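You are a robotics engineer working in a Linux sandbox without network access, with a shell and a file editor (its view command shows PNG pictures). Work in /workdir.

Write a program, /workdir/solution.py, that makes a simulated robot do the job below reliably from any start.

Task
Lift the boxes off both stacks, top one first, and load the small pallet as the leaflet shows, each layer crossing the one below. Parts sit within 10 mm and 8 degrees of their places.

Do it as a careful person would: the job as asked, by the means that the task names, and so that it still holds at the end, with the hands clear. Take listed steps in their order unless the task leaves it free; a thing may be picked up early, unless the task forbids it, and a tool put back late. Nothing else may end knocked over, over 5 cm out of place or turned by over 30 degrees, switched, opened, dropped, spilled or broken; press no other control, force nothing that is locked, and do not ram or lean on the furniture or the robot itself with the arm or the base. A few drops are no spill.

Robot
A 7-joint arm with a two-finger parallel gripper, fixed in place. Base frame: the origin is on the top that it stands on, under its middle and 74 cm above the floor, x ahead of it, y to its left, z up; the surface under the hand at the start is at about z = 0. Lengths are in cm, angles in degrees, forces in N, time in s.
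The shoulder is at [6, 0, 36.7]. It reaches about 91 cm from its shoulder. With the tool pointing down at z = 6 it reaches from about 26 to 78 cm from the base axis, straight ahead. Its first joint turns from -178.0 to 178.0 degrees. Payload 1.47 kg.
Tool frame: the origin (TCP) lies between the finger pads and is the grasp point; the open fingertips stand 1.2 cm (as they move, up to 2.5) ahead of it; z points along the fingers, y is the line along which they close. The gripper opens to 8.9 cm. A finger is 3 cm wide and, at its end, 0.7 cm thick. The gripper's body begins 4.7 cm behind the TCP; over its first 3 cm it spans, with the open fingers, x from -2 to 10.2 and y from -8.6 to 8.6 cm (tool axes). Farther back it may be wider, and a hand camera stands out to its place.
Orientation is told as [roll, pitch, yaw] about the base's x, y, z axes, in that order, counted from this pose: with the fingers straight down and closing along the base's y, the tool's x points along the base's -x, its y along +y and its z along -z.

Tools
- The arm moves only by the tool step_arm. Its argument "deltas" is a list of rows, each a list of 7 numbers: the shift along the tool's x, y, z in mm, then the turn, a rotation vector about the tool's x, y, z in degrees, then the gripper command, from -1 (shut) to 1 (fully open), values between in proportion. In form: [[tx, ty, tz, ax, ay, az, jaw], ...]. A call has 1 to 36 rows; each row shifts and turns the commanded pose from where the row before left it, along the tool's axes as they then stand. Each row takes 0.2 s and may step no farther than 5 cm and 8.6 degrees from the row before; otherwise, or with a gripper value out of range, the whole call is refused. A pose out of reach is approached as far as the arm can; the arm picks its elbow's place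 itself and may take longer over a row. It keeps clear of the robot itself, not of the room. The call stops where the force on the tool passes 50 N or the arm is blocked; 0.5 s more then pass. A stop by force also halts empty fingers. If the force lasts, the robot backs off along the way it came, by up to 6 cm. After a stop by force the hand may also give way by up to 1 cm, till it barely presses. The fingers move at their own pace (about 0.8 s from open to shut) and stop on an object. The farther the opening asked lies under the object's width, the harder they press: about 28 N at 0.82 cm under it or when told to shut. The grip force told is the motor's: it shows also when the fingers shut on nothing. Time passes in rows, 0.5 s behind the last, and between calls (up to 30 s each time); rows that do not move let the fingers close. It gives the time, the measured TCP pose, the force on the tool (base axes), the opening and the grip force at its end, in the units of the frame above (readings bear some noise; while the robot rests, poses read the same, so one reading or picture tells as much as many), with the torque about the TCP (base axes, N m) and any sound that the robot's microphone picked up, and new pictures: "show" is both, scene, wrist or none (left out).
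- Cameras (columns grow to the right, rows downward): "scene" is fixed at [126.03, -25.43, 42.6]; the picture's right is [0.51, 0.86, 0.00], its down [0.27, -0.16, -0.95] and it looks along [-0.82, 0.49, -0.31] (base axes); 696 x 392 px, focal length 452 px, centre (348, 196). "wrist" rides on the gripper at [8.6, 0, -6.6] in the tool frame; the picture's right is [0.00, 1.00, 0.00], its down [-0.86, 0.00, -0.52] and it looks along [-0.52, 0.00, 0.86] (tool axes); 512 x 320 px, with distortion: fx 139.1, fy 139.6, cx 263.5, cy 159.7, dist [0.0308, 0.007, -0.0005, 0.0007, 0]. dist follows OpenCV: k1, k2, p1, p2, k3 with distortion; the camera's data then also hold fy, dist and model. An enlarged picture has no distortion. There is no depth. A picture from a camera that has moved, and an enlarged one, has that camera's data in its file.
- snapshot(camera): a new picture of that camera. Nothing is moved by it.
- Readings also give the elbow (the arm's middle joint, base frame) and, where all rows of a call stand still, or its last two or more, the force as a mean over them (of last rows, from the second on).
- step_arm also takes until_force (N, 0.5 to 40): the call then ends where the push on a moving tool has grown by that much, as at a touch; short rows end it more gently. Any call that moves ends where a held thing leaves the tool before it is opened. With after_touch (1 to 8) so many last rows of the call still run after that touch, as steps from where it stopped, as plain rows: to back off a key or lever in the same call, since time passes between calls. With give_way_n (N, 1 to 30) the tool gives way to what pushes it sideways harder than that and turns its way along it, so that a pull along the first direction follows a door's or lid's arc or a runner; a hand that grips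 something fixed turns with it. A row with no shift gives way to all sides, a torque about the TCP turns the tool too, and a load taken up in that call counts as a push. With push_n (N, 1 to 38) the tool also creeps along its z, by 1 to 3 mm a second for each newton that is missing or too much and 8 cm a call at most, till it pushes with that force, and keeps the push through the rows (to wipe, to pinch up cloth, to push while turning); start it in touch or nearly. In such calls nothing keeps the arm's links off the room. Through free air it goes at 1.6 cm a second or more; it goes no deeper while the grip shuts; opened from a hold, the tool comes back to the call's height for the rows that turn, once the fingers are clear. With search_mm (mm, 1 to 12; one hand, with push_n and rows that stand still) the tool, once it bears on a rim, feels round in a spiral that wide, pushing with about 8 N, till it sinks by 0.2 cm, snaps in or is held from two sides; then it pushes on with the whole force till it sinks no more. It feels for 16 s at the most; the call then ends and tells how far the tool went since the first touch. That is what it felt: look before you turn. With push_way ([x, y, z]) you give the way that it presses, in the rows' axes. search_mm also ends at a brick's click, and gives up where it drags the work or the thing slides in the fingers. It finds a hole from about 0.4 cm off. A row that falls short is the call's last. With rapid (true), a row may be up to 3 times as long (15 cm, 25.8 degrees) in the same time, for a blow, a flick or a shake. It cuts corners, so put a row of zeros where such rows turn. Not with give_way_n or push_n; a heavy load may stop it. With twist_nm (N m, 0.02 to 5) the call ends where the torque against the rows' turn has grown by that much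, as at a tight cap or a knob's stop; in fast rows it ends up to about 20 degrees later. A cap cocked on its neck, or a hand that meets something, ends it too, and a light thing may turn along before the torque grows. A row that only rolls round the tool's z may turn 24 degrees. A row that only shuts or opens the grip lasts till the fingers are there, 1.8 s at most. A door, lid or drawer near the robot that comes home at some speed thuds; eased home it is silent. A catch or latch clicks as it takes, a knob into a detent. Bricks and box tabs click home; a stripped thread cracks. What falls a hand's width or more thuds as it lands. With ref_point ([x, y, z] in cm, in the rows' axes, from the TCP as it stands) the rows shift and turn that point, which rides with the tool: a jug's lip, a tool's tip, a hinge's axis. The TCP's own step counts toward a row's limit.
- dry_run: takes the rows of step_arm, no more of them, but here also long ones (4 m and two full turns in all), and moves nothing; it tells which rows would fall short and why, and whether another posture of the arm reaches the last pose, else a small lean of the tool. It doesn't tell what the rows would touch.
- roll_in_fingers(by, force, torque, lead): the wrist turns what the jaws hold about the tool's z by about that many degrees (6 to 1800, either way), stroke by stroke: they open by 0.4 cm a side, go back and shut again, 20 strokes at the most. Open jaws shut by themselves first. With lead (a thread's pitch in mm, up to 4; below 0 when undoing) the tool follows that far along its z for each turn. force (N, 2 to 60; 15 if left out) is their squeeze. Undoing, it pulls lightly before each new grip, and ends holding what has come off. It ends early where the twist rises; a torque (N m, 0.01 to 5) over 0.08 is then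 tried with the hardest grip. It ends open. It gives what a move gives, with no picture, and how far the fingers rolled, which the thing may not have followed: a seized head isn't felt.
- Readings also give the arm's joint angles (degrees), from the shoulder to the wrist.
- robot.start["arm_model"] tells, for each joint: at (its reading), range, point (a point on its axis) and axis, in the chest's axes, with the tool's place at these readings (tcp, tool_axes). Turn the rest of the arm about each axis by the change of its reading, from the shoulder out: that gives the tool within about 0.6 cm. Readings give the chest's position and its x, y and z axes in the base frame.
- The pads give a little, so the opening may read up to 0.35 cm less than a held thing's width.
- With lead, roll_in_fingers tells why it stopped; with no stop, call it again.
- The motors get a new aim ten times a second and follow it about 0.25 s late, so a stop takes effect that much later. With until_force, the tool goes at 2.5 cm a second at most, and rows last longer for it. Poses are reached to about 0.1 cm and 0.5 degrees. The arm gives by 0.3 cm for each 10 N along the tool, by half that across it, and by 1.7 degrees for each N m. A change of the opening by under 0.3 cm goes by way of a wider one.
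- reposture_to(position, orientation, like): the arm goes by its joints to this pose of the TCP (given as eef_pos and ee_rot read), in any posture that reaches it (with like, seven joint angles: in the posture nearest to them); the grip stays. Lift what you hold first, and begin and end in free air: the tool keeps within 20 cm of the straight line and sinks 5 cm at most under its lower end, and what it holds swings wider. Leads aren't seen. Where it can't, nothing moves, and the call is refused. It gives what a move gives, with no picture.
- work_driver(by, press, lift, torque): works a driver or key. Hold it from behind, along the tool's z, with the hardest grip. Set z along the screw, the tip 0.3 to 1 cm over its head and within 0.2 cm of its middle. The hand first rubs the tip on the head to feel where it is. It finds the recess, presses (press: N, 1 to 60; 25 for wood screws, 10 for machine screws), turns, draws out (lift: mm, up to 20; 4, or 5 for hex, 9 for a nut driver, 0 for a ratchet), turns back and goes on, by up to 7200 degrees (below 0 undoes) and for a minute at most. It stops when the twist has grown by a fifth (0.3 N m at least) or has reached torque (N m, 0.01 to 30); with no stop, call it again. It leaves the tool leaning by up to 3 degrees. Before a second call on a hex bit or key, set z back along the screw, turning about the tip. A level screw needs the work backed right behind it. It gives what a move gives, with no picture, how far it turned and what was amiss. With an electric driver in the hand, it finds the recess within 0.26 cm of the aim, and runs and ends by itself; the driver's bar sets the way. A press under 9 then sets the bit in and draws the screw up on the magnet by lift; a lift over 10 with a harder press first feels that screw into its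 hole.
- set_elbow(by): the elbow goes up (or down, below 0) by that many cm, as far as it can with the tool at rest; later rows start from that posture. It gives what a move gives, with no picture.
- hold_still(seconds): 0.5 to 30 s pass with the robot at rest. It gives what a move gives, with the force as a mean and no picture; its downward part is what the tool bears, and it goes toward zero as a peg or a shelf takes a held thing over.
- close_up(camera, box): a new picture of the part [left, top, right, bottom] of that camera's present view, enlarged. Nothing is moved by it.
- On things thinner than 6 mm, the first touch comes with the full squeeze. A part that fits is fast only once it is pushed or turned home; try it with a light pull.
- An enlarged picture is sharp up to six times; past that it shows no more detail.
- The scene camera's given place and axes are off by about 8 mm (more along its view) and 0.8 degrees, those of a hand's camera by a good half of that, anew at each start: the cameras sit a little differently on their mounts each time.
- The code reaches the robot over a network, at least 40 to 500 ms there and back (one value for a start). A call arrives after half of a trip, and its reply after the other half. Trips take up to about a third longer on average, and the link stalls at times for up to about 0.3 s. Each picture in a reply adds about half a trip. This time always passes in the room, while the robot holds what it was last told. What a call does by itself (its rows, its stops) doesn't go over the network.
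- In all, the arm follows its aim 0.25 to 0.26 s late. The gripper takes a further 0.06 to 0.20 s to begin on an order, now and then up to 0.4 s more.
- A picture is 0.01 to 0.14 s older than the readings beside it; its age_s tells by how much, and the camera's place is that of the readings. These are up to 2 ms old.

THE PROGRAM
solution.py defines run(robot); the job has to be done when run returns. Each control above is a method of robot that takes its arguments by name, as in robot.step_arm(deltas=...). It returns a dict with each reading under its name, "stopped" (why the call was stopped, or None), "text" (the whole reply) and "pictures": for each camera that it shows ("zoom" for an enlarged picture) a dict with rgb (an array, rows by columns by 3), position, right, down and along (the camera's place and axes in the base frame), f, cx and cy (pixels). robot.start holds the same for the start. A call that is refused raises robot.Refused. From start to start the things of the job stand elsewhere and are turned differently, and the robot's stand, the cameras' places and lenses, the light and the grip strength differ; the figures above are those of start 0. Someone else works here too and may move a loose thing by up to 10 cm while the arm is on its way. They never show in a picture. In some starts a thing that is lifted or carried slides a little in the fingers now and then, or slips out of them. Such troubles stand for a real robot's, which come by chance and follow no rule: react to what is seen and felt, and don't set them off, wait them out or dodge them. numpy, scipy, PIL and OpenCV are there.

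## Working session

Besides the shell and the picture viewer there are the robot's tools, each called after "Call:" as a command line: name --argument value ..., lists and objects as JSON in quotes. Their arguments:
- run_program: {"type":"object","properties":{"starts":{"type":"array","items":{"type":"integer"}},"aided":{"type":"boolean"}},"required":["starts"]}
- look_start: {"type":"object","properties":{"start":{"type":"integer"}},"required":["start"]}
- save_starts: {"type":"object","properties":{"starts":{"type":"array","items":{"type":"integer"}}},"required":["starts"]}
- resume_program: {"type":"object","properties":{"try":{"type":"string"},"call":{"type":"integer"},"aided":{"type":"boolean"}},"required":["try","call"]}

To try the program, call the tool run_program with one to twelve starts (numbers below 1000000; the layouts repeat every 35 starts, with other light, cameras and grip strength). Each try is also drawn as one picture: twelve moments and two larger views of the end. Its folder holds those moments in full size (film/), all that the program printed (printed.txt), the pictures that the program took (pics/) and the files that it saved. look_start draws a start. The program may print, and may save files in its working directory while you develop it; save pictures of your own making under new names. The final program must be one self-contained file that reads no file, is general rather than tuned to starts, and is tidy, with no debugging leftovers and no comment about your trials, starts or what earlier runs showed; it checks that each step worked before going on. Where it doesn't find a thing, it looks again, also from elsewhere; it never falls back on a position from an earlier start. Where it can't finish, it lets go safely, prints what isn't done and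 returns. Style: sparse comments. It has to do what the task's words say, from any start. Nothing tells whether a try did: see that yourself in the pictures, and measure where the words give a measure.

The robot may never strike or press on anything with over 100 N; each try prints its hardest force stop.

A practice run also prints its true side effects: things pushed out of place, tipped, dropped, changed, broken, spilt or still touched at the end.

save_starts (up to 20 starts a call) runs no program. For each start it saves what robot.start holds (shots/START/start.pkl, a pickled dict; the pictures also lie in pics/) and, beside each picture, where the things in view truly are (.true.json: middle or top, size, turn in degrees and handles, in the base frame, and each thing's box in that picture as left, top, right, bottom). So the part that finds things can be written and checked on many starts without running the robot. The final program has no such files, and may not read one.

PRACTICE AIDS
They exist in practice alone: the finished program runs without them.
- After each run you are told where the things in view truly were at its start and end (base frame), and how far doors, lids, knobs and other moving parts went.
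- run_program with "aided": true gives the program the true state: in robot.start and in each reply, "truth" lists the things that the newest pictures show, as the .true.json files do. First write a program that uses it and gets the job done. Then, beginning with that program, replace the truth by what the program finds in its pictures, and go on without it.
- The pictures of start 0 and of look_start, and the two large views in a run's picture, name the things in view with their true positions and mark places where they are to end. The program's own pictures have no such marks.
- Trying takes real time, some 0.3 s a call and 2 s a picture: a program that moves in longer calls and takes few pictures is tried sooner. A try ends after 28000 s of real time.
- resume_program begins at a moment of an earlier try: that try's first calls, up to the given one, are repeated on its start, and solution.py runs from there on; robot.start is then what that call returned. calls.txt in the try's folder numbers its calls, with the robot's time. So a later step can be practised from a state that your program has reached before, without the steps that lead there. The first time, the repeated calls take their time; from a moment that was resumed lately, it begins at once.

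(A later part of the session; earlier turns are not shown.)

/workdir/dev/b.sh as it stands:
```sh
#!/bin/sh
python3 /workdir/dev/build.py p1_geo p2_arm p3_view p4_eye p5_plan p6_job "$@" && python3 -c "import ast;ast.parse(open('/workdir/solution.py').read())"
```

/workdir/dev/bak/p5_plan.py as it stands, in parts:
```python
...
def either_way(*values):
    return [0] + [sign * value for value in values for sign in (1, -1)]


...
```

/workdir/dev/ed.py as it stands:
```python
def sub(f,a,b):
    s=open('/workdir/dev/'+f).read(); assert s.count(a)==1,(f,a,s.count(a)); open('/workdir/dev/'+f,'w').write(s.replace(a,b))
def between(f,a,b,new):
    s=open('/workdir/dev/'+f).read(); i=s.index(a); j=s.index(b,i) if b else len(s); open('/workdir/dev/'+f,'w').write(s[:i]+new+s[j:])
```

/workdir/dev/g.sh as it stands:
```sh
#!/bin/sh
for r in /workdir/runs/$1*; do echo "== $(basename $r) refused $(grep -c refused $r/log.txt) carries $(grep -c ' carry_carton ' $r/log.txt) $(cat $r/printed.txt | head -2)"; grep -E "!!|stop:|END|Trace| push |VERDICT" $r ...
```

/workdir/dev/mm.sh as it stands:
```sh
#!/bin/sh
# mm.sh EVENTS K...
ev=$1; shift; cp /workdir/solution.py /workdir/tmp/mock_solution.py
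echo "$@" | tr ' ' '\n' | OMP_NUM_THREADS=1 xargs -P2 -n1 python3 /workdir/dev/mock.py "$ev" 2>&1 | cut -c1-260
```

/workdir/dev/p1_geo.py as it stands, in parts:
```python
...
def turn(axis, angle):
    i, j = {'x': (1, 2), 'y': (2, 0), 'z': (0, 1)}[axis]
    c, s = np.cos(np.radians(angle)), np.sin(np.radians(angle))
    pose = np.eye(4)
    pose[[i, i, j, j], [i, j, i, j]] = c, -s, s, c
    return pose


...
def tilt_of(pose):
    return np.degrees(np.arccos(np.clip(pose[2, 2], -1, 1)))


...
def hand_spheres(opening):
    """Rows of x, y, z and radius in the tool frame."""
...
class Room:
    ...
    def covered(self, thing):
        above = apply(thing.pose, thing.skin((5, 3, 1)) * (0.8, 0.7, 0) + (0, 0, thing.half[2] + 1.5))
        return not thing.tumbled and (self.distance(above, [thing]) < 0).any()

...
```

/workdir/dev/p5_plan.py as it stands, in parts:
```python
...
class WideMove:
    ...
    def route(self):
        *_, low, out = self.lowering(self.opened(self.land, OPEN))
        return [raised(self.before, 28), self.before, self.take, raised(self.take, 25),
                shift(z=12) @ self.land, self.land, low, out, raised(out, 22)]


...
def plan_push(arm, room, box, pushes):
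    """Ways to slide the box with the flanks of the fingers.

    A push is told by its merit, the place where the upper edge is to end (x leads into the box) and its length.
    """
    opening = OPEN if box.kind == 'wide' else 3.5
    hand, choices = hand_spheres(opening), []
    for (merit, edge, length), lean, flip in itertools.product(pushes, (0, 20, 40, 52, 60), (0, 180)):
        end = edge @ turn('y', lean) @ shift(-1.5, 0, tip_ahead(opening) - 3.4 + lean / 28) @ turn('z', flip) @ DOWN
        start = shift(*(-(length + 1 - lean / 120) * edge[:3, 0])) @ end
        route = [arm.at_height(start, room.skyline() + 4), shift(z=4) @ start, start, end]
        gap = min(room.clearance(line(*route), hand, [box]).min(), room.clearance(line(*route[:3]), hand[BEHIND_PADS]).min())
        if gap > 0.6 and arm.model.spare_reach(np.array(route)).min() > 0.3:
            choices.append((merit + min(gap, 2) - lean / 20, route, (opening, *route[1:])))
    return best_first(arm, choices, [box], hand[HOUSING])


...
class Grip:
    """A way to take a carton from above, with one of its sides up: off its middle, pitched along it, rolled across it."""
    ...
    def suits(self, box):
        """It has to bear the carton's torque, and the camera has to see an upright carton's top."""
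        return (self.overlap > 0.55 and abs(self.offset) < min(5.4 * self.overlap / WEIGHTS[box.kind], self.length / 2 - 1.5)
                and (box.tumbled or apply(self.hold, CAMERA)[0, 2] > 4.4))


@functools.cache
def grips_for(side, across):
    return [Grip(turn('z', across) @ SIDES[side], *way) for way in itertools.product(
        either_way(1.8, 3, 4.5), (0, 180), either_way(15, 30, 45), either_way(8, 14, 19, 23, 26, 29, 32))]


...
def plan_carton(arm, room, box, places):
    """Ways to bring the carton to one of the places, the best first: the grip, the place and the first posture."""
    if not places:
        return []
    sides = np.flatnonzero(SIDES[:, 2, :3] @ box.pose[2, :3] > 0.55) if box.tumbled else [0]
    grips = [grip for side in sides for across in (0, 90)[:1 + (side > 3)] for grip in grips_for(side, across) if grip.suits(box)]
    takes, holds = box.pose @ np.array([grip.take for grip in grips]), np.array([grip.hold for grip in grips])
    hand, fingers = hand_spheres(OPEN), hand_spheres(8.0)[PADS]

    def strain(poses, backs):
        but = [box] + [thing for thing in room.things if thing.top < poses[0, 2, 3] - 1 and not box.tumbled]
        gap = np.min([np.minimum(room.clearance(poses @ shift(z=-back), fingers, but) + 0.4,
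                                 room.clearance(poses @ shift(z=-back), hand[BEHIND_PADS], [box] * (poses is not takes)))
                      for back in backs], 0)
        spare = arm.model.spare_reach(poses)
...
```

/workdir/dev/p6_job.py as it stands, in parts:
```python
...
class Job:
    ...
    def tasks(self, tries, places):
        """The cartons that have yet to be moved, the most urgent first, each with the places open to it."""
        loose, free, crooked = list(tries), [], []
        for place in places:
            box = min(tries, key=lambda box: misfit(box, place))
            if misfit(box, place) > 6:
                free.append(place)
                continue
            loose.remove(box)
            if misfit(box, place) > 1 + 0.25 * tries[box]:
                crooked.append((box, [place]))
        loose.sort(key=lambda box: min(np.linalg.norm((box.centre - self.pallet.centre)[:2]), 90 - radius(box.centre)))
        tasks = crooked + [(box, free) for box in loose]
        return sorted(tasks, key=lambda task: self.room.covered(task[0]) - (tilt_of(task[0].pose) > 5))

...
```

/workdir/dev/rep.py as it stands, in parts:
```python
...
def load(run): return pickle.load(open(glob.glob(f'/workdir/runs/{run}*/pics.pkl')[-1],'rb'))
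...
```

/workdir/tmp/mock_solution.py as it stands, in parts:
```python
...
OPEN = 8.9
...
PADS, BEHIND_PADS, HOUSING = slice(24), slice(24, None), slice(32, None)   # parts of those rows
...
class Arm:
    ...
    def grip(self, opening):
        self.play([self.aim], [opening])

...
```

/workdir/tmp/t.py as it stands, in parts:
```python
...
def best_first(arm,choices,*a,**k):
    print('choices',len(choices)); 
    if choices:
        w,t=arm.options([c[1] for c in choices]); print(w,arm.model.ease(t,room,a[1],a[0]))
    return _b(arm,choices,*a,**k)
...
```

```bash
cd /workdir/dev; python3 - <<'E'
from ed import *
sub('p5_plan.py','''    opening = OPEN if box.kind == 'wide' else 3.5
    hand, choices = hand_spheres(opening), []
    for (merit, edge, length), lean, flip in itertools.product(pushes, (0, 20, 40, 52, 60), (0, 180)):
''','''    openings, choices = (OPEN, 6, 3.5) if box.kind == 'wide' else (3.5,), []
    for (merit, edge, length), opening, lean, flip in itertools.product(pushes, openings, (0, 20, 40, 52, 60), (0, 180)):
        hand = hand_spheres(opening)
''')
sub('p5_plan.py','''choices.append((merit + min(gap, 2) - lean / 20, route, (opening, *route[1:])))
    return best_first(arm, choices, [box], hand[HOUSING])''','''choices.append((merit + min(gap, 2) + opening / 2 - lean / 20, route, (opening, *route[1:])))
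    return best_first(arm, choices, [box], hand_spheres(OPEN)[HOUSING])''')
E
python3 ../tmp/t.py | grep -E "^[0-9]+ \[" ; ./b.sh x_dev; cat build.py; tail -30 ../tmp/m34/log.txt | cut -c1-220
```

```text
0 [41.86  9.53  5.6 ] 34
90 [42.99  9.53  5.6 ] 60
180 [42.99 10.66  5.6 ] 12
270 [41.86 10.66  5.6 ] 57
import sys
open('/workdir/solution.py','w').write(''.join(open('/workdir/dev/'+n+'.py').read() for n in sys.argv[1:]))
101 carry_carton brown [76.4   0.21 12.  ] o0 R0 p-0 -> [58.75 15.05] q [  0  58   0  46   0  76 -88]
102     confirm<carry_carton brown pic [26] sup 1.00 moved [-0.06 -0.    0.  ] [ 0.  0. -0.] | err 0.05 [ 0.   -0.05  0.  ] yaw -0.0 tilt 0/0
118     confirm<carry_carton brown pic [29] sup 1.00 moved [0. 0. 0.] [ 0.  0. -0.] | err 0.07 [-0.   -0.05 -0.05] yaw -0.1 tilt 0/0
121 carry_carton brown [33.82 23.19 12.  ] o-1.8 R0 p-0 -> [55.05  5.25] q [ 37 -12   0 149   0  43 -71]
121     confirm<carry_carton brown pic [30] sup 1.00 moved [0.08 0.01 0.  ] [0. 0. 0.] | err 0.07 [-0.01  0.06  0.  ] yaw 0.0 tilt 0/0
128     face<feel_carton brown pic [31] sup 0.82 moved [ 0.09 -0.    0.16] [ 0. -0.  0.] | err 0.22 [-0.05  0.15  0.16] yaw 0.0 tilt 0/0
128     face<feel_carton brown pic [31] sup 0.82 moved [0.08 0.   1.96] [-0. -0. -0.] | err 0.21 [-0.05  0.13  0.16] yaw 0.0 tilt 0/0
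133     face<feel_carton brown pic [32] sup 0.89 moved [0.07 0.   0.14] [0. 0. 0.] | err 0.20 [0.14 0.   0.14] yaw 0.0 tilt 0/0
141     confirm<carry_carton brown pic [33] sup 0.96 moved [-0.13 -0.    0.  ] [0. 0. 0.] | err 0.08 [-0.06 -0.   -0.05] yaw 0.0 tilt 0/0
143 carry_carton brown [25.   20.18 12.  ] o4.5 R0 p-0 -> [48.95 18.75] q [ 54 -24   0 159   0  44 -55]
144     confirm<carry_carton brown pic [34] sup 1.00 moved [ 0.05 -0.01  0.  ] [ 0.  0. -0.] | err 0.03 [-0.01  0.03  0.  ] yaw -0.0 tilt 0/0
163     confirm<carry_carton brown pic [37] sup 1.00 moved [-0.04 -0.    0.  ] [0. 0. 0.] | err 0.05 [-0.01 -0.   -0.05] yaw 0.0 tilt 0/0
163 inspect 
168     confirm<inspect brown pic [38, 39] sup 1.00 moved [ 0.05 -0.02  0.  ] [ 0.  0. -0.] | err 0.05 [ 0.02  0.01 -0.05] yaw -0.1 tilt 0/0
168     confirm<inspect brown pic [38, 39] sup 0.95 moved [-0.03  0.05  0.  ] [ 0.  0. -0.] | err 0.07 [-0.04 -0.03 -0.05] yaw 0.1 tilt 0/0
168     confirm<inspect brown pic [38, 39] sup 0.99 moved [ 0.06 -0.01  0.  ] [0. 0. 0.] | err 0.05 [-0.   -0.01 -0.05] yaw 0.2 tilt 0/0
168     confirm<inspect brown pic [38, 39] sup 0.99 moved [0.01 0.   0.  ] [ 0.  0. -0.] | err 0.05 [ 0.01  0.   -0.05] yaw -0.2 tilt 0/0
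168 load_layer 
170 carry_carton white [88.01 14.62  7.2 ] o-1.8 R0 p-30 -> [45.25 15.05] q [ 16  53 -10  77  30  24 -32]
171     confirm<carry_carton white pic [40] sup 1.00 moved [-0.17 -0.09  0.  ] [ 0.  0. -0.] | err 0.04 [-0.02 -0.03  0.  ] yaw -0.4 tilt 0/0
190     confirm<carry_carton white pic [43] sup 1.00 moved [-0.   -0.01  0.  ] [0. 0. 0.] | err 0.06 [ 0.01 -0.03 -0.05] yaw 0.2 tilt 0/0
192 carry_carton green [88.01 14.62  2.4 ] o-3 R-8 p-30 -> [44.08 48.93] q [ 12  44  -3  84  -1  21 -10]
194     confirm<carry_carton green pic [44] sup 1.00 moved [-0.43  0.03  0.  ] [0. 0. 1.] | err 0.00 [-0. -0.  0.] yaw -0.0 tilt 0/0
216     confirm<carry_carton green pic [47] sup 1.00 moved [ 0.03 -0.    0.  ] [0. 0. 0.] | err 0.02 [ 0.02 -0.    0.  ] yaw 0.3 tilt 0/0
216 !! TROUBLE the arm has no way to get at a box |  [37.81, 53.99, 10.22] o 8.0 F [0, 0, 0] 
216 let_go 
216       stop: force [37.37, 54.35, 11.19] goal [35.49 55.92 15.4 ] F [0, 0, 0] o 8.0 
217       stop: force [37.37, 54.35, 11.33] goal [37.37 54.35 36.  ] F [0, 0, 0] o 8.9 
217 VERDICT pallet [-0. -0.] w 0.15/0 | b 0.20/0 0.16/0 0.14/0 0.21/0 | w 10.31/90 0.20/0 10.43/90 14.66/0 | g 33.18/72 35.51/18 39.37/88 40.26/2
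217 END cpu 64 pics 48 ['white', 'green'] mount [ 0.    0.01 -0.  ] [ 0.02  0.   -0.01] cast [-0.  0.] [('leaflet', array([68.02, 40.47, 13.3 ]), array([42. , 30.5,  0.4])), ('wall', array([52.03, 73.  ,  0.  ]), array([
```

Call:
run_program --starts '[150,142,147,148,154,155,157,158]' --aided true

```text
start 150: the program ran to its end; ended at 134 s after 72 calls; force stops 0; side effects: none; picture: runs/022_start150/film.png
truly, at the start (base frame, cm): wide flat box middle [25.9, -16.9, 16.9], turned 14.0 degrees; brown gearbox box middle [21.3, -17.9, 12.0], turned 104.0 degrees; brown gearbox box middle [30.4, -15.8, 12.0], turned 103.0 degrees; brown gearbox box middle [50.6, 19.4, 12.0], turned 157.0 degrees; brown gearbox box middle [65.3, 25.9, 12.0], turned 147.0 degrees; white coupling box middle [21.2, -17.8, 7.2], turned 104.0 degrees; white coupling box middle [30.4, -15.6, 7.2], turned 104.0 degrees; white coupling box middle [50.3, 19.3, 7.2], turned 157.0 degrees; white coupling box middle [65.5, 25.9, 7.2], turned 146.0 degrees; green filter box middle [21.2, -18.0, 2.4], turned 103.0 degrees; green filter box middle [30.6, -15.9, 2.4], turned 102.0 degrees; green filter box middle [50.4, 19.4, 2.4], turned 157.0 degrees; green filter box middle [65.7, 25.7, 2.4], turned 148.0 degrees
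truly, at the end (base frame, cm): wide flat box middle [42.4, 2.7, 5.6], turned 45.0 degrees; brown gearbox box middle [21.3, -17.9, 12.0], turned 104.0 degrees; brown gearbox box middle [30.4, -15.8, 12.0], turned 103.0 degrees; brown gearbox box middle [50.6, 19.4, 12.0], turned 157.0 degrees; brown gearbox box middle [65.3, 25.9, 12.0], turned 147.0 degrees; white coupling box middle [21.2, -17.8, 7.2], turned 104.0 degrees; white coupling box middle [30.4, -15.6, 7.2], turned 104.0 degrees; white coupling box middle [50.3, 19.3, 7.2], turned 157.0 degrees; white coupling box middle [65.5, 25.9, 7.2], turned 146.0 degrees; green filter box middle [21.2, -18.0, 2.4], turned 103.0 degrees; green filter box middle [30.6, -15.9, 2.4], turned 102.0 degrees; green filter box middle [50.4, 19.4, 2.4], turned 157.0 degrees; green filter box middle [65.7, 25.7, 2.4], turned 148.0 degrees; small pallet middle [42.4, 2.8, 1.6], turned 45.0 degrees
CRASH TypeError('numpy boolean subtract, the `-` operator, is not supported, use the bitwise_xor, the `^`

start 142: the program ran to its end; ended at 107 s after 58 calls; force stops 0; side effects: none; picture: runs/022_start142/film.png
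truly, at the start (base frame, cm): wide flat box middle [74.8, -15.8, 16.9], turned 178.0 degrees; brown gearbox box middle [79.5, -16.1, 12.0], turned -93.0 degrees; brown gearbox box middle [70.1, -15.6, 12.0], turned -94.0 degrees; brown gearbox box middle [32.0, -17.9, 12.0], turned 83.0 degrees; brown gearbox box middle [28.9, 0.4, 12.0], turned -7.0 degrees; white coupling box middle [79.5, -16.3, 7.2], turned -93.0 degrees; white coupling box middle [70.1, -15.8, 7.2], turned -93.0 degrees; white coupling box middle [31.9, -17.6, 7.2], turned 83.0 degrees; white coupling box middle [28.7, 0.3, 7.2], turned -7.0 degrees; green filter box middle [79.5, -16.1, 2.4], turned -94.0 degrees; green filter box middle [70.0, -15.4, 2.4], turned -95.0 degrees; green filter box middle [31.9, -17.6, 2.4], turned 83.0 degrees; green filter box middle [28.5, 0.4, 2.4], turned -6.0 degrees
truly, at the end (base frame, cm): wide flat box middle [48.1, -11.7, 5.6], turned -180.0 degrees; brown gearbox box middle [79.5, -16.1, 12.0], turned -93.0 degrees; brown gearbox box middle [70.1, -15.6, 12.0], turned -94.0 degrees; brown gearbox box middle [32.0, -17.9, 12.0], turned 83.0 degrees; brown gearbox box middle [28.9, 0.4, 12.0], turned -7.0 degrees; white coupling box middle [79.5, -16.3, 7.2], turned -93.0 degrees; white coupling box middle [70.1, -15.8, 7.2], turned -93.0 degrees; white coupling box middle [31.9, -17.6, 7.2], turned 83.0 degrees; white coupling box middle [28.7, 0.3, 7.2], turned -7.0 degrees; green filter box middle [79.5, -16.1, 2.4], turned -94.0 degrees; green filter box middle [70.0, -15.4, 2.4], turned -94.0 degrees; green filter box middle [31.9, -17.6, 2.4], turned 83.0 degrees; green filter box middle [28.5, 0.4, 2.4], turned -6.0 degrees; small pallet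 middle [48.1, -11.8, 1.6], turned -180.0 degrees
CRASH TypeError('numpy boolean subtract, the `-` operator, is not supported, use the bitwise_xor, the `^`

start 147: the program ran to its end; ended at 145 s after 65 calls; force stops 0; side effects: none; picture: runs/022_start147/film.png
truly, at the start (base frame, cm): wide flat box middle [23.0, -16.5, 16.9], turned 39.0 degrees; brown gearbox box middle [19.3, -19.4, 12.0], turned 129.0 degrees; brown gearbox box middle [26.7, -13.6, 12.0], turned 127.0 degrees; brown gearbox box middle [40.4, 28.3, 12.0], turned 60.0 degrees; brown gearbox box middle [55.6, 35.6, 12.0], turned -62.0 degrees; white coupling box middle [19.2, -19.3, 7.2], turned 129.0 degrees; white coupling box middle [26.6, -13.4, 7.2], turned 128.0 degrees; white coupling box middle [40.4, 28.6, 7.2], turned 60.0 degrees; white coupling box middle [55.4, 35.7, 7.2], turned -63.0 degrees; green filter box middle [19.3, -19.4, 2.4], turned 128.0 degrees; green filter box middle [26.9, -13.6, 2.4], turned 127.0 degrees; green filter box middle [40.5, 28.6, 2.4], turned 60.0 degrees; green filter box middle [55.4, 35.9, 2.4], turned -61.0 degrees
truly, at the end (base frame, cm): wide flat box middle [31.5, 6.3, 5.6], turned 135.0 degrees; brown gearbox box middle [19.3, -19.4, 12.0], turned 129.0 degrees; brown gearbox box middle [26.7, -13.6, 12.0], turned 127.0 degrees; brown gearbox box middle [40.4, 28.3, 12.0], turned 60.0 degrees; brown gearbox box middle [55.6, 35.6, 12.0], turned -62.0 degrees; white coupling box middle [19.2, -19.3, 7.2], turned 129.0 degrees; white coupling box middle [26.6, -13.4, 7.2], turned 128.0 degrees; white coupling box middle [40.4, 28.6, 7.2], turned 60.0 degrees; white coupling box middle [55.4, 35.7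, 7.2], turned -63.0 degrees; green filter box middle [19.3, -19.4, 2.4], turned 128.0 degrees; green filter box middle [26.9, -13.6, 2.4], turned 127.0 degrees; green filter box middle [40.5, 28.6, 2.4], turned 60.0 degrees; green filter box middle [55.4, 35.9, 2.4], turned -61.0 degrees
CRASH TypeError('numpy boolean subtract, the `-` operator, is not supported, use the bitwise_xor, the `^`

start 148: the program ran to its end; ended at 116 s after 59 calls; force stops 0; side effects: none; picture: runs/022_start148/film.png
truly, at the start (base frame, cm): wide flat box middle [25.7, -10.4, 16.9], turned 59.0 degrees; brown gearbox box middle [23.2, -14.3, 12.0], turned 149.0 degrees; brown gearbox box middle [28.1, -6.4, 12.0], turned 148.0 degrees; brown gearbox box middle [61.4, 11.9, 12.0], turned -46.0 degrees; brown gearbox box middle [57.7, 27.9, 12.0], turned -41.0 degrees; white coupling box middle [23.0, -14.3, 7.2], turned 149.0 degrees; white coupling box middle [28.0, -6.2, 7.2], turned 149.0 degrees; white coupling box middle [61.6, 11.8, 7.2], turned -47.0 degrees; white coupling box middle [57.5, 28.0, 7.2], turned -42.0 degrees; green filter box middle [23.2, -14.4, 2.4], turned 148.0 degrees; green filter box middle [28.3, -6.3, 2.4], turned 147.0 degrees; green filter box middle [61.6, 11.7, 2.4], turned -46.0 degrees; green filter box middle [57.4, 28.2, 2.4], turned -40.0 degrees
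truly, at the end (base frame, cm): wide flat box middle [42.5, 9.8, 5.6], turned 44.0 degrees; brown gearbox box middle [23.2, -14.3, 12.0], turned 149.0 degrees; brown gearbox box middle [28.1, -6.4, 12.0], turned 148.0 degrees; brown gearbox box middle [61.4, 11.9, 12.0], turned -46.0 degrees; brown gearbox box middle [57.7, 27.9, 12.0], turned -41.0 degrees; white coupling box middle [23.0, -14.3, 7.2], turned 149.0 degrees; white coupling box middle [28.0, -6.2, 7.2], turned 149.0 degrees; white coupling box middle [61.6, 11.8, 7.2], turned -47.0 degrees; white coupling box middle [57.5, 28.0, 7.2], turned -42.0 degrees; green filter box middle [23.2, -14.4, 2.4], turned 148.0 degrees; green filter box middle [28.3, -6.3, 2.4], turned 147.0 degrees; green filter box middle [61.6, 11.7, 2.4], turned -46.0 degrees; green filter box middle [57.4, 28.2, 2.4], turned -40.0 degrees
CRASH TypeError('numpy boolean subtract, the `-` operator, is not supported, use the bitwise_xor, the `^`

start 154: the program ran to its end; ended at 118 s after 62 calls; force stops 0; side effects: none; picture: runs/022_start154/film.png
truly, at the start (base frame, cm): wide flat box middle [24.0, -16.4, 16.9], turned 10.0 degrees; brown gearbox box middle [19.4, -17.1, 12.0], turned 100.0 degrees; brown gearbox box middle [28.6, -15.6, 12.0], turned 99.0 degrees; brown gearbox box middle [54.9, 20.3, 12.0], turned 102.0 degrees; brown gearbox box middle [67.7, 11.0, 12.0], turned 117.0 degrees; white coupling box middle [19.3, -17.0, 7.2], turned 100.0 degrees; white coupling box middle [28.6, -15.4, 7.2], turned 100.0 degrees; white coupling box middle [54.7, 20.6, 7.2], turned 102.0 degrees; white coupling box middle [67.8, 10.9, 7.2], turned 116.0 degrees; green filter box middle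 [19.3, -17.2, 2.4], turned 99.0 degrees; green filter box middle [28.8, -15.7, 2.4], turned 98.0 degrees; green filter box middle [54.8, 20.6, 2.4], turned 103.0 degrees; green filter box middle [67.9, 10.7, 2.4], turned 118.0 degrees; small pallet middle [42.4, 2.8, 1.6], turned 45.0 degrees
truly, at the end (base frame, cm): wide flat box middle [42.3, 3.1, 5.6], turned 45.0 degrees; brown gearbox box middle [19.4, -17.1, 12.0], turned 100.0 degrees; brown gearbox box middle [28.6, -15.6, 12.0], turned 99.0 degrees; brown gearbox box middle [54.9, 20.3, 12.0], turned 102.0 degrees; brown gearbox box middle [67.7, 11.0, 12.0], turned 117.0 degrees; white coupling box middle [19.3, -17.0, 7.2], turned 100.0 degrees; white coupling box middle [28.6, -15.4, 7.2], turned 100.0 degrees; white coupling box middle [54.7, 20.6, 7.2], turned 102.0 degrees; white coupling box middle [67.8, 10.9, 7.2], turned 116.0 degrees; green filter box middle [19.3, -17.2, 2.4], turned 99.0 degrees; green filter box middle [28.8, -15.7, 2.4], turned 98.0 degrees; green filter box middle [54.8, 20.6, 2.4], turned 103.0 degrees; green filter box middle [67.9, 10.7, 2.4], turned 118.0 degrees
CRASH TypeError('numpy boolean subtract, the `-` operator, is not supported, use the bitwise_xor, the `^`

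start 155: the simulator could not run this start; take another

start 157: the program ran to its end; ended at 123 s after 70 calls; force stops 0; side effects: none; picture: runs/022_start157/film.png
truly, at the start (base frame, cm): wide flat box middle [29.3, 17.8, 16.9], turned -27.0 degrees; brown gearbox box middle [25.2, 20.1, 12.0], turned 62.0 degrees; brown gearbox box middle [33.5, 15.6, 12.0], turned 61.0 degrees; brown gearbox box middle [86.0, -3.6, 12.0], turned 151.0 degrees; brown gearbox box middle [73.9, 15.2, 12.0], turned -126.0 degrees; white coupling box middle [25.2, 20.3, 7.2], turned 62.0 degrees; white coupling box middle [33.6, 15.8, 7.2], turned 62.0 degrees; white coupling box middle [85.7, -3.5, 7.2], turned 151.0 degrees; white coupling box middle [73.9, 15.4, 7.2], turned -127.0 degrees; green filter box middle [25.2, 20.1, 2.4], turned 61.0 degrees; green filter box middle [33.5, 15.4, 2.4], turned 61.0 degrees; green filter box middle [85.7, -3.5, 2.4], turned 151.0 degrees; green filter box middle [74.1, 15.6, 2.4], turned -125.0 degrees
truly, at the end (base frame, cm): wide flat box middle [52.0, 12.0, 5.6], turned 0.0 degrees; brown gearbox box middle [25.2, 20.1, 12.0], turned 62.0 degrees; brown gearbox box middle [33.5, 15.6, 12.0], turned 61.0 degrees; brown gearbox box middle [86.0, -3.6, 12.0], turned 151.0 degrees; brown gearbox box middle [73.9, 15.2, 12.0], turned -126.0 degrees; white coupling box middle [25.2, 20.3, 7.2], turned 62.0 degrees; white coupling box middle [33.6, 15.8, 7.2], turned 62.0 degrees; white coupling box middle [85.7, -3.5, 7.2], turned 151.0 degrees; white coupling box middle [73.9, 15.4, 7.2], turned -127.0 degrees; green filter box middle [25.2, 20.1, 2.4], turned 61.0 degrees; green filter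 box middle [33.5, 15.4, 2.4], turned 61.0 degrees; green filter box middle [85.7, -3.5, 2.4], turned 151.0 degrees; green filter box middle [74.1, 15.6, 2.4], turned -125.0 degrees; small pallet middle [52.0, 12.1, 1.6], turned 0.0 degrees
CRASH TypeError('numpy boolean subtract, the `-` operator, is not supported, use the bitwise_xor, the `^`

start 158: the program ran to its end; ended at 214 s after 113 calls; force stops 0; side effects: none; picture: runs/022_start158/film.png
truly, at the start (base frame, cm): wide flat box middle [11.3, -32.8, 16.9], turned 12.0 degrees; brown gearbox box middle [6.7, -33.7, 12.0], turned 102.0 degrees; brown gearbox box middle [15.9, -31.9, 12.0], turned 101.0 degrees; brown gearbox box middle [48.2, -32.1, 12.0], turned -81.0 degrees; brown gearbox box middle [66.5, -42.0, 12.0], turned -118.0 degrees; white coupling box middle [6.6, -33.6, 7.2], turned 102.0 degrees; white coupling box middle [15.9, -31.7, 7.2], turned 102.0 degrees; white coupling box middle [48.3, -32.4, 7.2], turned -81.0 degrees; white coupling box middle [66.5, -41.8, 7.2], turned -119.0 degrees; green filter box middle [6.6, -33.7, 2.4], turned 101.0 degrees; green filter box middle [16.1, -32.0, 2.4], turned 100.0 degrees; green filter box middle [48.3, -32.4, 2.4], turned -81.0 degrees; green filter box middle [66.7, -41.7, 2.4], turned -117.0 degrees; small pallet middle [32.0, -28.0, 1.6], turned 0.0 degrees
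truly, at the end (base frame, cm): wide flat box middle [31.8, -28.1, 5.6], turned 90.0 degrees; brown gearbox box middle [6.7, -33.7, 12.0], turned 102.0 degrees; brown gearbox box middle [15.9, -31.9, 12.0], turned 101.0 degrees; brown gearbox box middle [48.2, -32.1, 12.0], turned -81.0 degrees; brown gearbox box middle [66.5, -42.0, 12.0], turned -118.0 degrees; white coupling box middle [6.6, -33.6, 7.2], turned 102.0 degrees; white coupling box middle [15.9, -31.7, 7.2], turned 102.0 degrees; white coupling box middle [48.3, -32.4, 7.2], turned -81.0 degrees; white coupling box middle [66.5, -41.8, 7.2], turned -119.0 degrees; green filter box middle [6.6, -33.7, 2.4], turned 101.0 degrees; green filter box middle [16.1, -32.0, 2.4], turned 100.0 degrees; green filter box middle [48.3, -32.4, 2.4], turned -81.0 degrees; green filter box middle [66.7, -41.7, 2.4], turned -117.0 degrees
CRASH TypeError('numpy boolean subtract, the `-` operator, is not supported, use the bitwise_xor, the `^`
```

```bash
cd /workdir/dev; python3 - <<'E'
from ed import *
sub('p6_job.py','''key=lambda task: self.room.covered(task[0]) - (tilt_of(task[0].pose) > 5))''','''key=lambda task: (self.room.covered(task[0]), tilt_of(task[0].pose) < 5))''')
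sub('p5_plan.py','''    grips = [grip for side in sides for across in (0, 90)[:1 + (side > 3)] for grip in grips_for(side, across) if grip.suits(box)]
''','''    grips = [grip for side in sides for grip in grips_for(side) if grip.suits(box)]
''')
sub('p5_plan.py','''def grips_for(side, across):
    return [Grip(turn('z', across) @ SIDES[side], *way) for way in itertools.product(
        either_way(1.8, 3, 4.5), (0, 180), either_way(15, 30, 45), either_way(8, 14, 19, 23, 26, 29, 32))]
''','''def grips_for(side):
    ways = itertools.product((0, 90) if side > 3 else (0,), either_way(1.8, 3, 4.5), (0, 180),
                             either_way(15, 30, 45), either_way(8, 14, 19, 23, 26, 29, 32))
    return [Grip(turn('z', across) @ SIDES[side], *way) for across, *way in ways]
''')
E
./b.sh x_dev; time ./mm.sh "{}" 34 28 8 10; sh g.sh 022 200 6
```

```text
28 84s worst 0.48 troubles 0 push 1 []
34 84s worst 0.21 troubles 0 push 0 ['HIT swing 223s']
10 72s worst 0.26 troubles 0 push 0 []
8 77s worst 0.20 troubles 0 push 1 []
== 022_start142 refused 0 carries 0 CRASH TypeError('numpy boolean subtract, the `-` operator, is not supported, use the bitwise_xor, the `^` 
106 Traceback (most recent call last):
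106 VERDICT pallet [-0.01 -0.14] w 0.10/0 | b 20.18/83 17.93/4 18.35/7 11.14/7 | w 21.15/83 23.26/3 29.68/87 20.80/7 | g 36.59/83 34.06/4 35.03/6 27.45/7
106 END cpu 30 pics 22 ['brown', 'white', 'green']
== 022_start147 refused 0 carries 0 CRASH TypeError('numpy boolean subtract, the `-` operator, is not supported, use the bitwise_xor, the `^` 
144 Traceback (most recent call last):
144 VERDICT pallet [ 0.02 -0.18] w 0.32/0 | b 23.83/82 14.63/8 22.19/82 17.44/75 | w 26.94/15 25.10/7 23.06/83 27.52/75 | g 40.14/82 30.89/8 38.38/82 34.05/75
144 END cpu 48 pics 22 ['brown', 'white', 'green']
== 022_start148 refused 0 carries 0 CRASH TypeError('numpy boolean subtract, the `-` operator, is not supported, use the bitwise_xor, the `^` 
115 Traceback (most recent call last):
115 VERDICT pallet [0.03 0.19] w 0.14/1 | b 21.52/77 16.24/13 14.24/89 18.10/4 | w 28.89/87 23.35/14 26.56/88 20.32/2 | g 37.65/78 32.32/12 30.66/89 34.38/5
115 END cpu 29 pics 22 ['brown', 'white', 'green']
== 022_start150 refused 0 carries 0 CRASH TypeError('numpy boolean subtract, the `-` operator, is not supported, use the bitwise_xor, the `^` 
98 push 
133 Traceback (most recent call last):
133 VERDICT pallet [ 0.12 -0.  ] w 0.10/0 | b 21.62/68 16.26/32 20.42/68 12.47/22 | w 22.19/68 24.48/31 26.54/59 21.78/22 | g 37.78/68 32.52/33 36.71/68 28.67/22
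133 END cpu 31 pics 24 ['brown', 'white', 'green']
== 022_start154 refused 0 carries 0 CRASH TypeError('numpy boolean subtract, the `-` operator, is not supported, use the bitwise_xor, the `^` 
117 Traceback (most recent call last):
117 VERDICT pallet [0.07 0.17] w 0.32/0 | b 23.32/54 17.30/36 22.07/57 15.75/33 | w 26.41/57 24.95/35 27.86/55 24.02/33 | g 39.65/53 33.53/37 38.63/58 32.21/32
117 END cpu 30 pics 22 ['brown', 'white', 'green']
== 022_start157 refused 0 carries 0 CRASH TypeError('numpy boolean subtract, the `-` operator, is not supported, use the bitwise_xor, the `^` 
95 push 
122 Traceback (most recent call last):
122 VERDICT pallet [-0.07 -0.06] w 0.10/0 | b 17.04/61 14.65/29 22.47/54 16.43/36 | w 27.11/53 19.65/28 26.45/62 24.34/37 | g 33.38/61 30.86/29 39.13/55 32.94/35
122 END cpu 30 pics 24 ['brown', 'white', 'green']
== 022_start158 refused 12 carries 0 CRASH TypeError('numpy boolean subtract, the `-` operator, is not supported, use the bitwise_xor, the `^` 
70 !! TROUBLE the wide box is not where it was | raise Trouble('the wide box is not where it was') [-3.18, -36.05, 16.89] o 8.9 F [-0.7, -0.1, -0.1] 
182 push 
213 Traceback (most recent call last):
213 VERDICT pallet [-0.08 -0.09] w 0.22/0 | b 18.01/79 10.68/11 14.66/81 13.03/9 | w 25.18/81 19.41/12 21.35/78 17.64/9 | g 34.22/80 26.79/10 31.01/81 29.59/9
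213 END cpu 95 pics 32 ['brown', 'white', 'green']
real	2m42.157s
user	5m13.218s
sys	0m2.763s
```

```bash
cd /workdir; cut -c1-250 runs/022_start158/log.txt | grep -v "scan<" | sed -n 1,60p; echo; awk '$1>=205 && $1<=230' tmp/m34/log.txt | cut -c1-200
```

```text
0 survey 
24     find_pallet<survey pallet pic [0] sup 0.86 moved [-0.   -0.02  0.  ] [ 0.  0. -0.] | err 0.07 [ 0.05 -0.02 -0.05] yaw 0.8 tilt 0/0
24     find_pallet<survey pallet pic [1] sup 0.81 moved [-0.01 -0.14  0.  ] [ 0.  0. -0.] | err 0.16 [ 0.05 -0.14 -0.05] yaw 0.8 tilt 0/0
24     find_pallet<survey pallet pic [2] sup 0.84 moved [ 0.1  -0.42  0.  ] [ 0.  0. -0.] | err 0.46 [ 0.16 -0.42 -0.05] yaw 0.6 tilt 0/0
24     find_pallet<survey pallet pic [3] sup 0.84 moved [-0.27 -0.57  0.  ] [ 0.  0. -0.] | err 0.62 [-0.21 -0.58 -0.05] yaw 0.7 tilt 0/0
30 map_table 
30 find 
49     confirm<check wide pic [6, 7] sup 0.93 moved [0.2  0.19 0.  ] [0. 0. 0.] | err 0.14 [-0.1 -0.1  0. ] yaw 0.8 tilt 0/0
49 find 
58     confirm<check brown pic [8, 9] sup 0.98 moved [-0.16  0.29  0.  ] [0. 0. 0.] | err 0.23 [-0.22 -0.07  0.  ] yaw 1.0 tilt 0/0
63     confirm<check brown pic [10, 11] sup 0.96 moved [-0.58  0.51  0.  ] [ 0.  0. -1.] | err 0.21 [-0.21 -0.03  0.  ] yaw 0.4 tilt 0/0
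63 load_wide 
63 carry_wide 
67    wide plan depth 1.6 tilt 24 skew 0 heading 90 [-105.   46.  -33.   97.   53.  135.  105.]
70     face<carry_wide wide pic [12] sup 0.50 moved [-0.47 -0.   -1.5 ] [ 0. 11. -0.] | err 5.27 [ 3.53 -3.83 -0.8 ] yaw 6.9 tilt 0/0
70     face<carry_wide wide pic [12] sup 0.42 moved [-1.06 -0.   -1.18] [ 0. -4.  0.] | err 4.60 [ 3.04 -2.66 -2.2 ] yaw 22.0 tilt 0/0
70     face<carry_wide wide pic [12] sup 0.52 moved [ 0.4  -0.   -0.97] [  0. -28.   0.] | err 1.67 [1.19 1.17 0.  ] yaw -45.0 tilt 0/0
70 !! TROUBLE the wide box is not where it was | raise Trouble('the wide box is not where it was') [-3.18, -36.05, 16.89] o 8.9 F [-0.7, -0.1, -0.1] 
70 let_go 
74 recover 
81     confirm<check wide pic [13, 14] sup 0.37 moved [-1.11  1.55  0.  ] [ 0.  0. -8.] | err 1.20 [ 0.39 -1.14  0.  ] yaw 9.1 tilt 0/0
81     confirm<check wide pic [13, 14] sup 0.39 moved [1.23 1.81 0.  ] [ 0.  0. -9.] | err 4.51 [-4.5   0.32  0.  ] yaw -0.4 tilt 0/0
81     confirm<check wide pic [13, 14] sup 0.62 moved [1.4  1.29 0.  ] [ 0.  0. -9.] | err 1.30 [-1.3   0.03  0.  ] yaw -0.3 tilt 0/0
81     confirm<check wide pic [13, 14] sup 0.51 moved [-0.36  0.58  0.  ] [ 0.  0. -9.] | err 3.00 [ 2.98 -0.37  0.  ] yaw -0.3 tilt 0/0
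81     confirm<check wide pic [13, 14] sup 0.46 moved [-1.29  0.24  0.  ] [  0.   0. -10.] | err 5.10 [ 5.07 -0.57  0.  ] yaw -0.4 tilt 0/0
91     hunt wide pic [15, 16, 17, 18, 19] span 26 score 0.83 [  9.41 -30.56  17.04] up [-0.   -0.01  1.  ] err 0.15 [ 0.01 -0.06  0.14] yaw -0.8 tilt 1/0
91     hunt wide pic [15, 16, 17, 18, 19] span 4 score 0.83 [  9.36 -30.52  16.83] up [ 0. -0.  1.] err 0.08 [-0.04 -0.02 -0.07] yaw -0.4 tilt 0/0
91     confirm<enter wide pic [15, 16, 17, 18, 19] sup 0.94 moved [-0.06  0.02  0.  ] [ 0.  0. -0.] | err 0.10 [-0.1  0.   0. ] yaw -0.4 tilt 0/0
91 carry_wide 
123    wide plan depth 2.1 tilt 24 skew 0 heading 90 [-116.   33.  -33.  118.   50.  125.  -78.]
133     face<feel_wide wide pic [21] sup 0.44 moved [-0.2   0.   -1.15] [ -0. -10.  -0.] | err 1.51 [ 0.96  0.88 -0.76] yaw 9.4 tilt 0/0
133     face<feel_wide wide pic [21] sup 0.26 moved [-0.3   0.   -1.16] [ -0. -10.  -0.] | err 2.50 [ 0.95  0.82 -2.16] yaw 9.8 tilt 0/0
138     face<feel_wide wide pic [22] sup 0.52 moved [-0.1 -0.  -0.5] [-0. -7. -0.] | err 1.18 [-0.73  0.24 -0.89] yaw 7.7 tilt 24/24
138     face<feel_wide wide pic [22] sup 0.25 moved [ 0.07 -0.    0.66] [-0. -3. -0.] | err 2.03 [-0.34 -0.78 -1.84] yaw 2.7 tilt 24/24
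154 recover 
160       refused it found no way there; nothing moved [-57.  -5.   0.  85.   0.  60.  -7.] [-76. -47.  17. 154.  17.  57. -14.] [ 24. -26.  35.]
162       refused it found no way there; nothing moved [-68. -26.  10. 119.   9.  59. -11.] [-76. -47.  17. 154.  17.  57. -14.] [ 24. -26.  35.]
164       refused it found no way there; nothing moved [-73. -36.  14. 137.  14.  58. -13.] [-76. -47.  17. 154.  17.  57. -14.] [ 24. -26.  35.]
166       refused it found no way there; nothing moved [-75.  -5.   0.  85.  -0.  60. -13.] [-76. -47.  17. 154.  17.  57. -14.] [ 24. -26.  35.]
169       refused it found no way there; nothing moved [-75. -26.   8. 119.   8.  59. -14.] [-76. -47.  17. 154.  17.  57. -14.] [ 24. -26.  35.]
170       refused it found no way there; nothing moved [-74. -36.  12. 137.  11.  58. -13.] [-76. -47.  17. 154.  17.  57. -14.] [ 24. -26.  35.]
172       refused it found no way there; nothing moved [-75.  -4.  -0.  84.   0.  61. -14.] [-76. -47.  17. 154.  17.  57. -14.] [ 24. -26.  35.]
174       refused it found no way there; nothing moved [-76. -26.   8. 119.   8.  59. -14.] [-76. -47.  17. 154.  17.  57. -14.] [ 24. -26.  35.]
175       refused it found no way there; nothing moved [-74. -36.  11. 137.  11.  58. -13.] [-76. -47.  17. 154.  17.  57. -14.] [ 24. -26.  35.]
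177       refused it found no way there; nothing moved [-76.  -5.   0.  84.   0.  61. -13.] [-78. -47.  15. 146.  15.  66. -14.] [ 24. -26.  40.]
179       refused it found no way there; nothing moved [-76. -26.   7. 115.   7.  63. -13.] [-78. -47.  15. 146.  15.  66. -14.] [ 24. -26.  40.]
180       refused it found no way there; nothing moved [-75. -36.  10. 131.  10.  64. -13.] [-78. -47.  15. 146.  15.  66. -14.] [ 24. -26.  40.]
182     confirm<check wide pic [23, 24] sup 0.99 moved [0.48 0.26 0.  ] [0. 0. 0.] | err 0.15 [-0.14 -0.01  0.  ] yaw 0.3 tilt 0/0
182 push 
194 recover 
202     confirm<check wide pic [25, 26] sup 0.99 moved [-0.61 -0.02  0.  ] [0. 0. 0.] | err 0.17 [-0.12 -0.12  0.  ] yaw 0.3 tilt 0/0
202 find 
209     confirm<check brown pic [28, 29] sup 0.99 moved [0.1  0.06 0.  ] [0. 0. 0.] | err 0.14 [-0.14 -0.04  0.  ] yaw -0.3 tilt 0/0
213     confirm<check brown pic [30, 31] sup 0.99 moved [0.13 0.   0.  ] [ 0.  0. -0.] | err 0.07 [-0.06 -0.04  0.  ] yaw 0.0 tilt 0/0
213 load_layer 
213 Traceback (most recent call last):
  File "solution.py", line 1569, in run
    try: _run(robot)
         ~~~~^^^^^^^
  File "solution.py", line 1466, in run

208     face<feel_carton green pic [46] sup 0.92 moved [ 0.01 -0.    0.77] [-0. -0.  0.] | err 0.19 [ 0.06 -0.02  0.18] yaw -0.0 tilt 0/1
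208     face<feel_carton green pic [46] sup 0.64 moved [ 1.38 -0.    2.19] [ 0.  0. -0.] | err 1.44 [ 1.22 -0.75  0.19] yaw -0.0 tilt 0/1
221     confirm<carry_carton green pic [47] sup 1.00 moved [-0.05 -0.01  0.  ] [0. 0. 0.] | err 0.01 [ 0.01 -0.    0.  ] yaw 0.3 tilt 0/0
227 carry_carton white [76.41  0.22  7.2 ] o0 R0 p-0 -> [58.75  8.95] q [  0  58   0  46   0  75 -88]
228     confirm<carry_carton white pic [48] sup 0.89 moved [0.19 0.22 0.  ] [0. 0. 0.] | err 0.02 [0.   0.02 0.  ] yaw 0.0 tilt 0/0
```

```bash
cd /workdir; ls runs/022_start158 runs/022_start158/film; sed -n 20,45p runs/022_start158/calls.txt | cut -c1-200; python3 - <<'E'
import pickle
P,F=pickle.load(open('/workdir/runs/022_start158/pics.pkl','rb'))
for i,p in enumerate(P[:14]):
    for t in p[3]:
        if t['name'].startswith('wide'): print(i,p[4],t['centre'],t['yaw'],p[1][:3,3].round())
E
```

```text
runs/022_start158:
calls.txt
film
film.png
log.txt
pics
pics.pkl
printed.txt
solution.py

runs/022_start158/film:
00_0s.png
01_24s.png
02_47s.png
03_67s.png
04_79s.png
05_91s.png
06_130s.png
07_147s.png
08_166s.png
09_199s.png
10_213s.png
11_214s.png
20 58.4 s close_up
21 61.3 s reposture_to
22 61.4 s close_up
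23 62.6 s reposture_to
24 62.8 s close_up
25 67.3 s reposture_to
26 69.2 s step_arm
27 70.2 s step_arm
28 70.3 s close_up
29 73.7 s step_arm
30 74.5 s step_arm
31 76.0 s step_arm
32 79.1 s reposture_to
33 79.2 s close_up
34 80.7 s reposture_to
35 80.9 s close_up
36 83.5 s reposture_to
37 83.6 s close_up
38 85.0 s reposture_to
39 85.2 s close_up
40 87.5 s reposture_to
41 87.6 s close_up
42 89.2 s reposture_to
43 89.4 s close_up
44 90.8 s reposture_to
45 91.0 s close_up
0 3.5 [11.3, -32.8, 16.9] 12.0 [ 30. -33.  48.]
1 16.7 [11.3, -32.8, 16.9] 12.0 [ 27. -33.  34.]
2 20.1 [11.3, -32.8, 16.9] 12.0 [ 32. -28.  34.]
3 23.7 [11.3, -32.8, 16.9] 12.0 [ 37. -23.  34.]
4 27.5 [11.3, -32.8, 16.9] 12.0 [ 12. -45.  48.]
5 30.0 [11.3, -32.8, 16.9] 12.0 [ 50. -10.  48.]
6 47.3 [11.3, -32.8, 16.9] 12.0 [ 17. -32.  47.]
7 48.9 [11.3, -32.8, 16.9] 12.0 [  5. -27.  46.]
8 56.0 [11.3, -32.8, 16.9] 12.0 [ 46. -24.  35.]
9 58.2 [11.3, -32.8, 16.9] 12.0 [ 40. -32.  35.]
10 61.3 [11.3, -32.8, 16.9] 12.0 [ 64. -33.  35.]
11 62.6 [11.3, -32.8, 16.9] 12.0 [ 58. -42.  35.]
12 70.2 [9.4, -30.5, 16.9] -5.0 [ -3. -36.  17.]
13 79.1 [9.4, -30.5, 16.9] -5.0 [ 17. -31.  47.]
```

View /workdir/runs/022_start158/film.png

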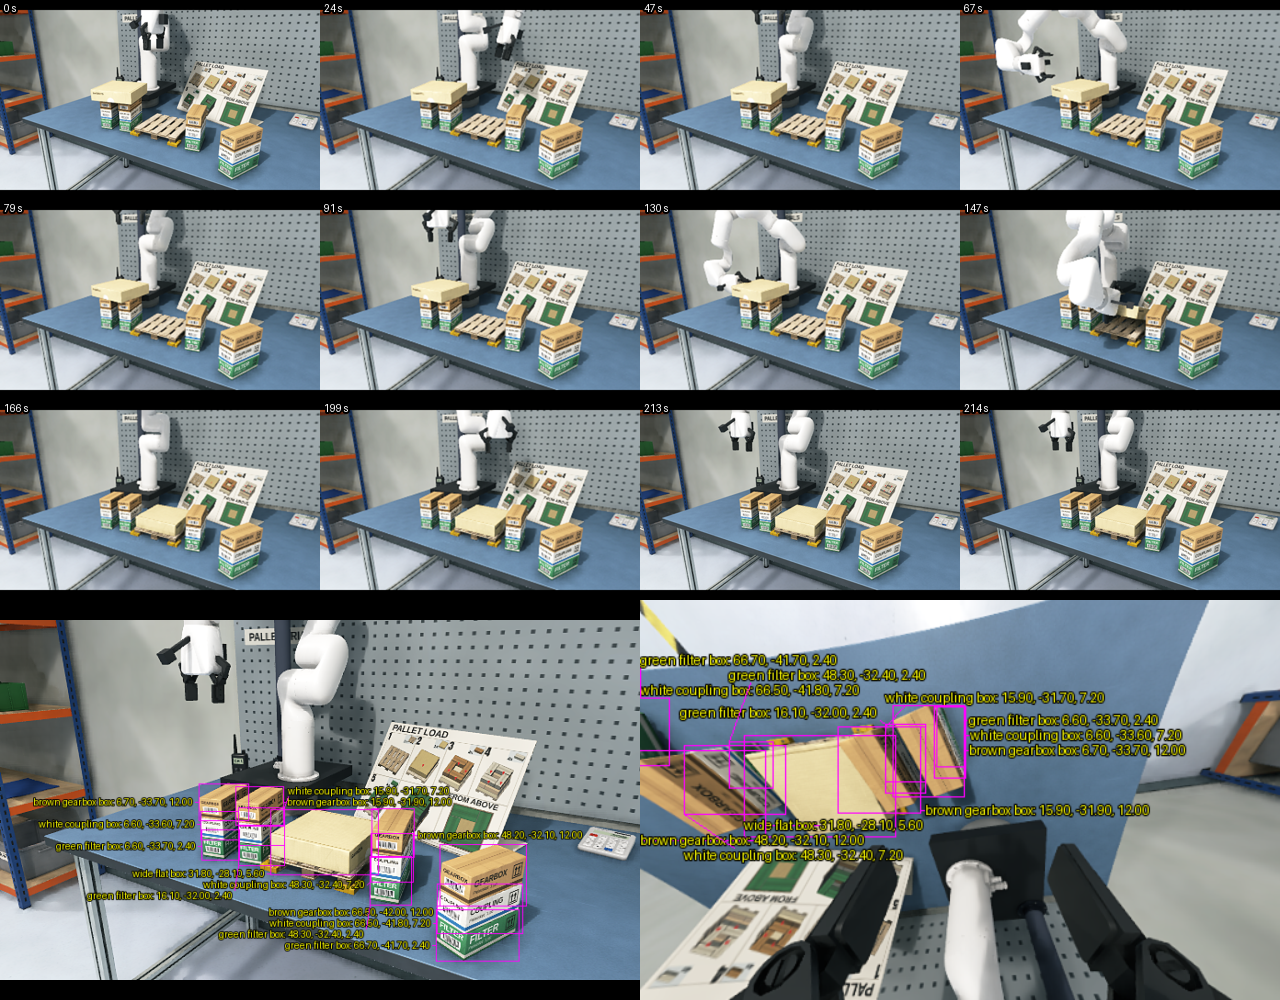

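```bash
cd /workdir; python3 - <<'E'
from PIL import Image
ims=[Image.open(f'runs/022_start158/film/{n}.png') for n in ('02_47s','03_67s','04_79s')]
print(ims[0].size)
w,h=ims[0].size
S=Image.new('RGB',(1500,500))
for i,im in enumerate(ims): S.paste(im.crop((int(w*.1),int(h*.1),int(w*.55),int(h*.85))).resize((500,500)),(500*i,0))
S.save('tmp/s.png')
E
```

```text
(640, 400)
```

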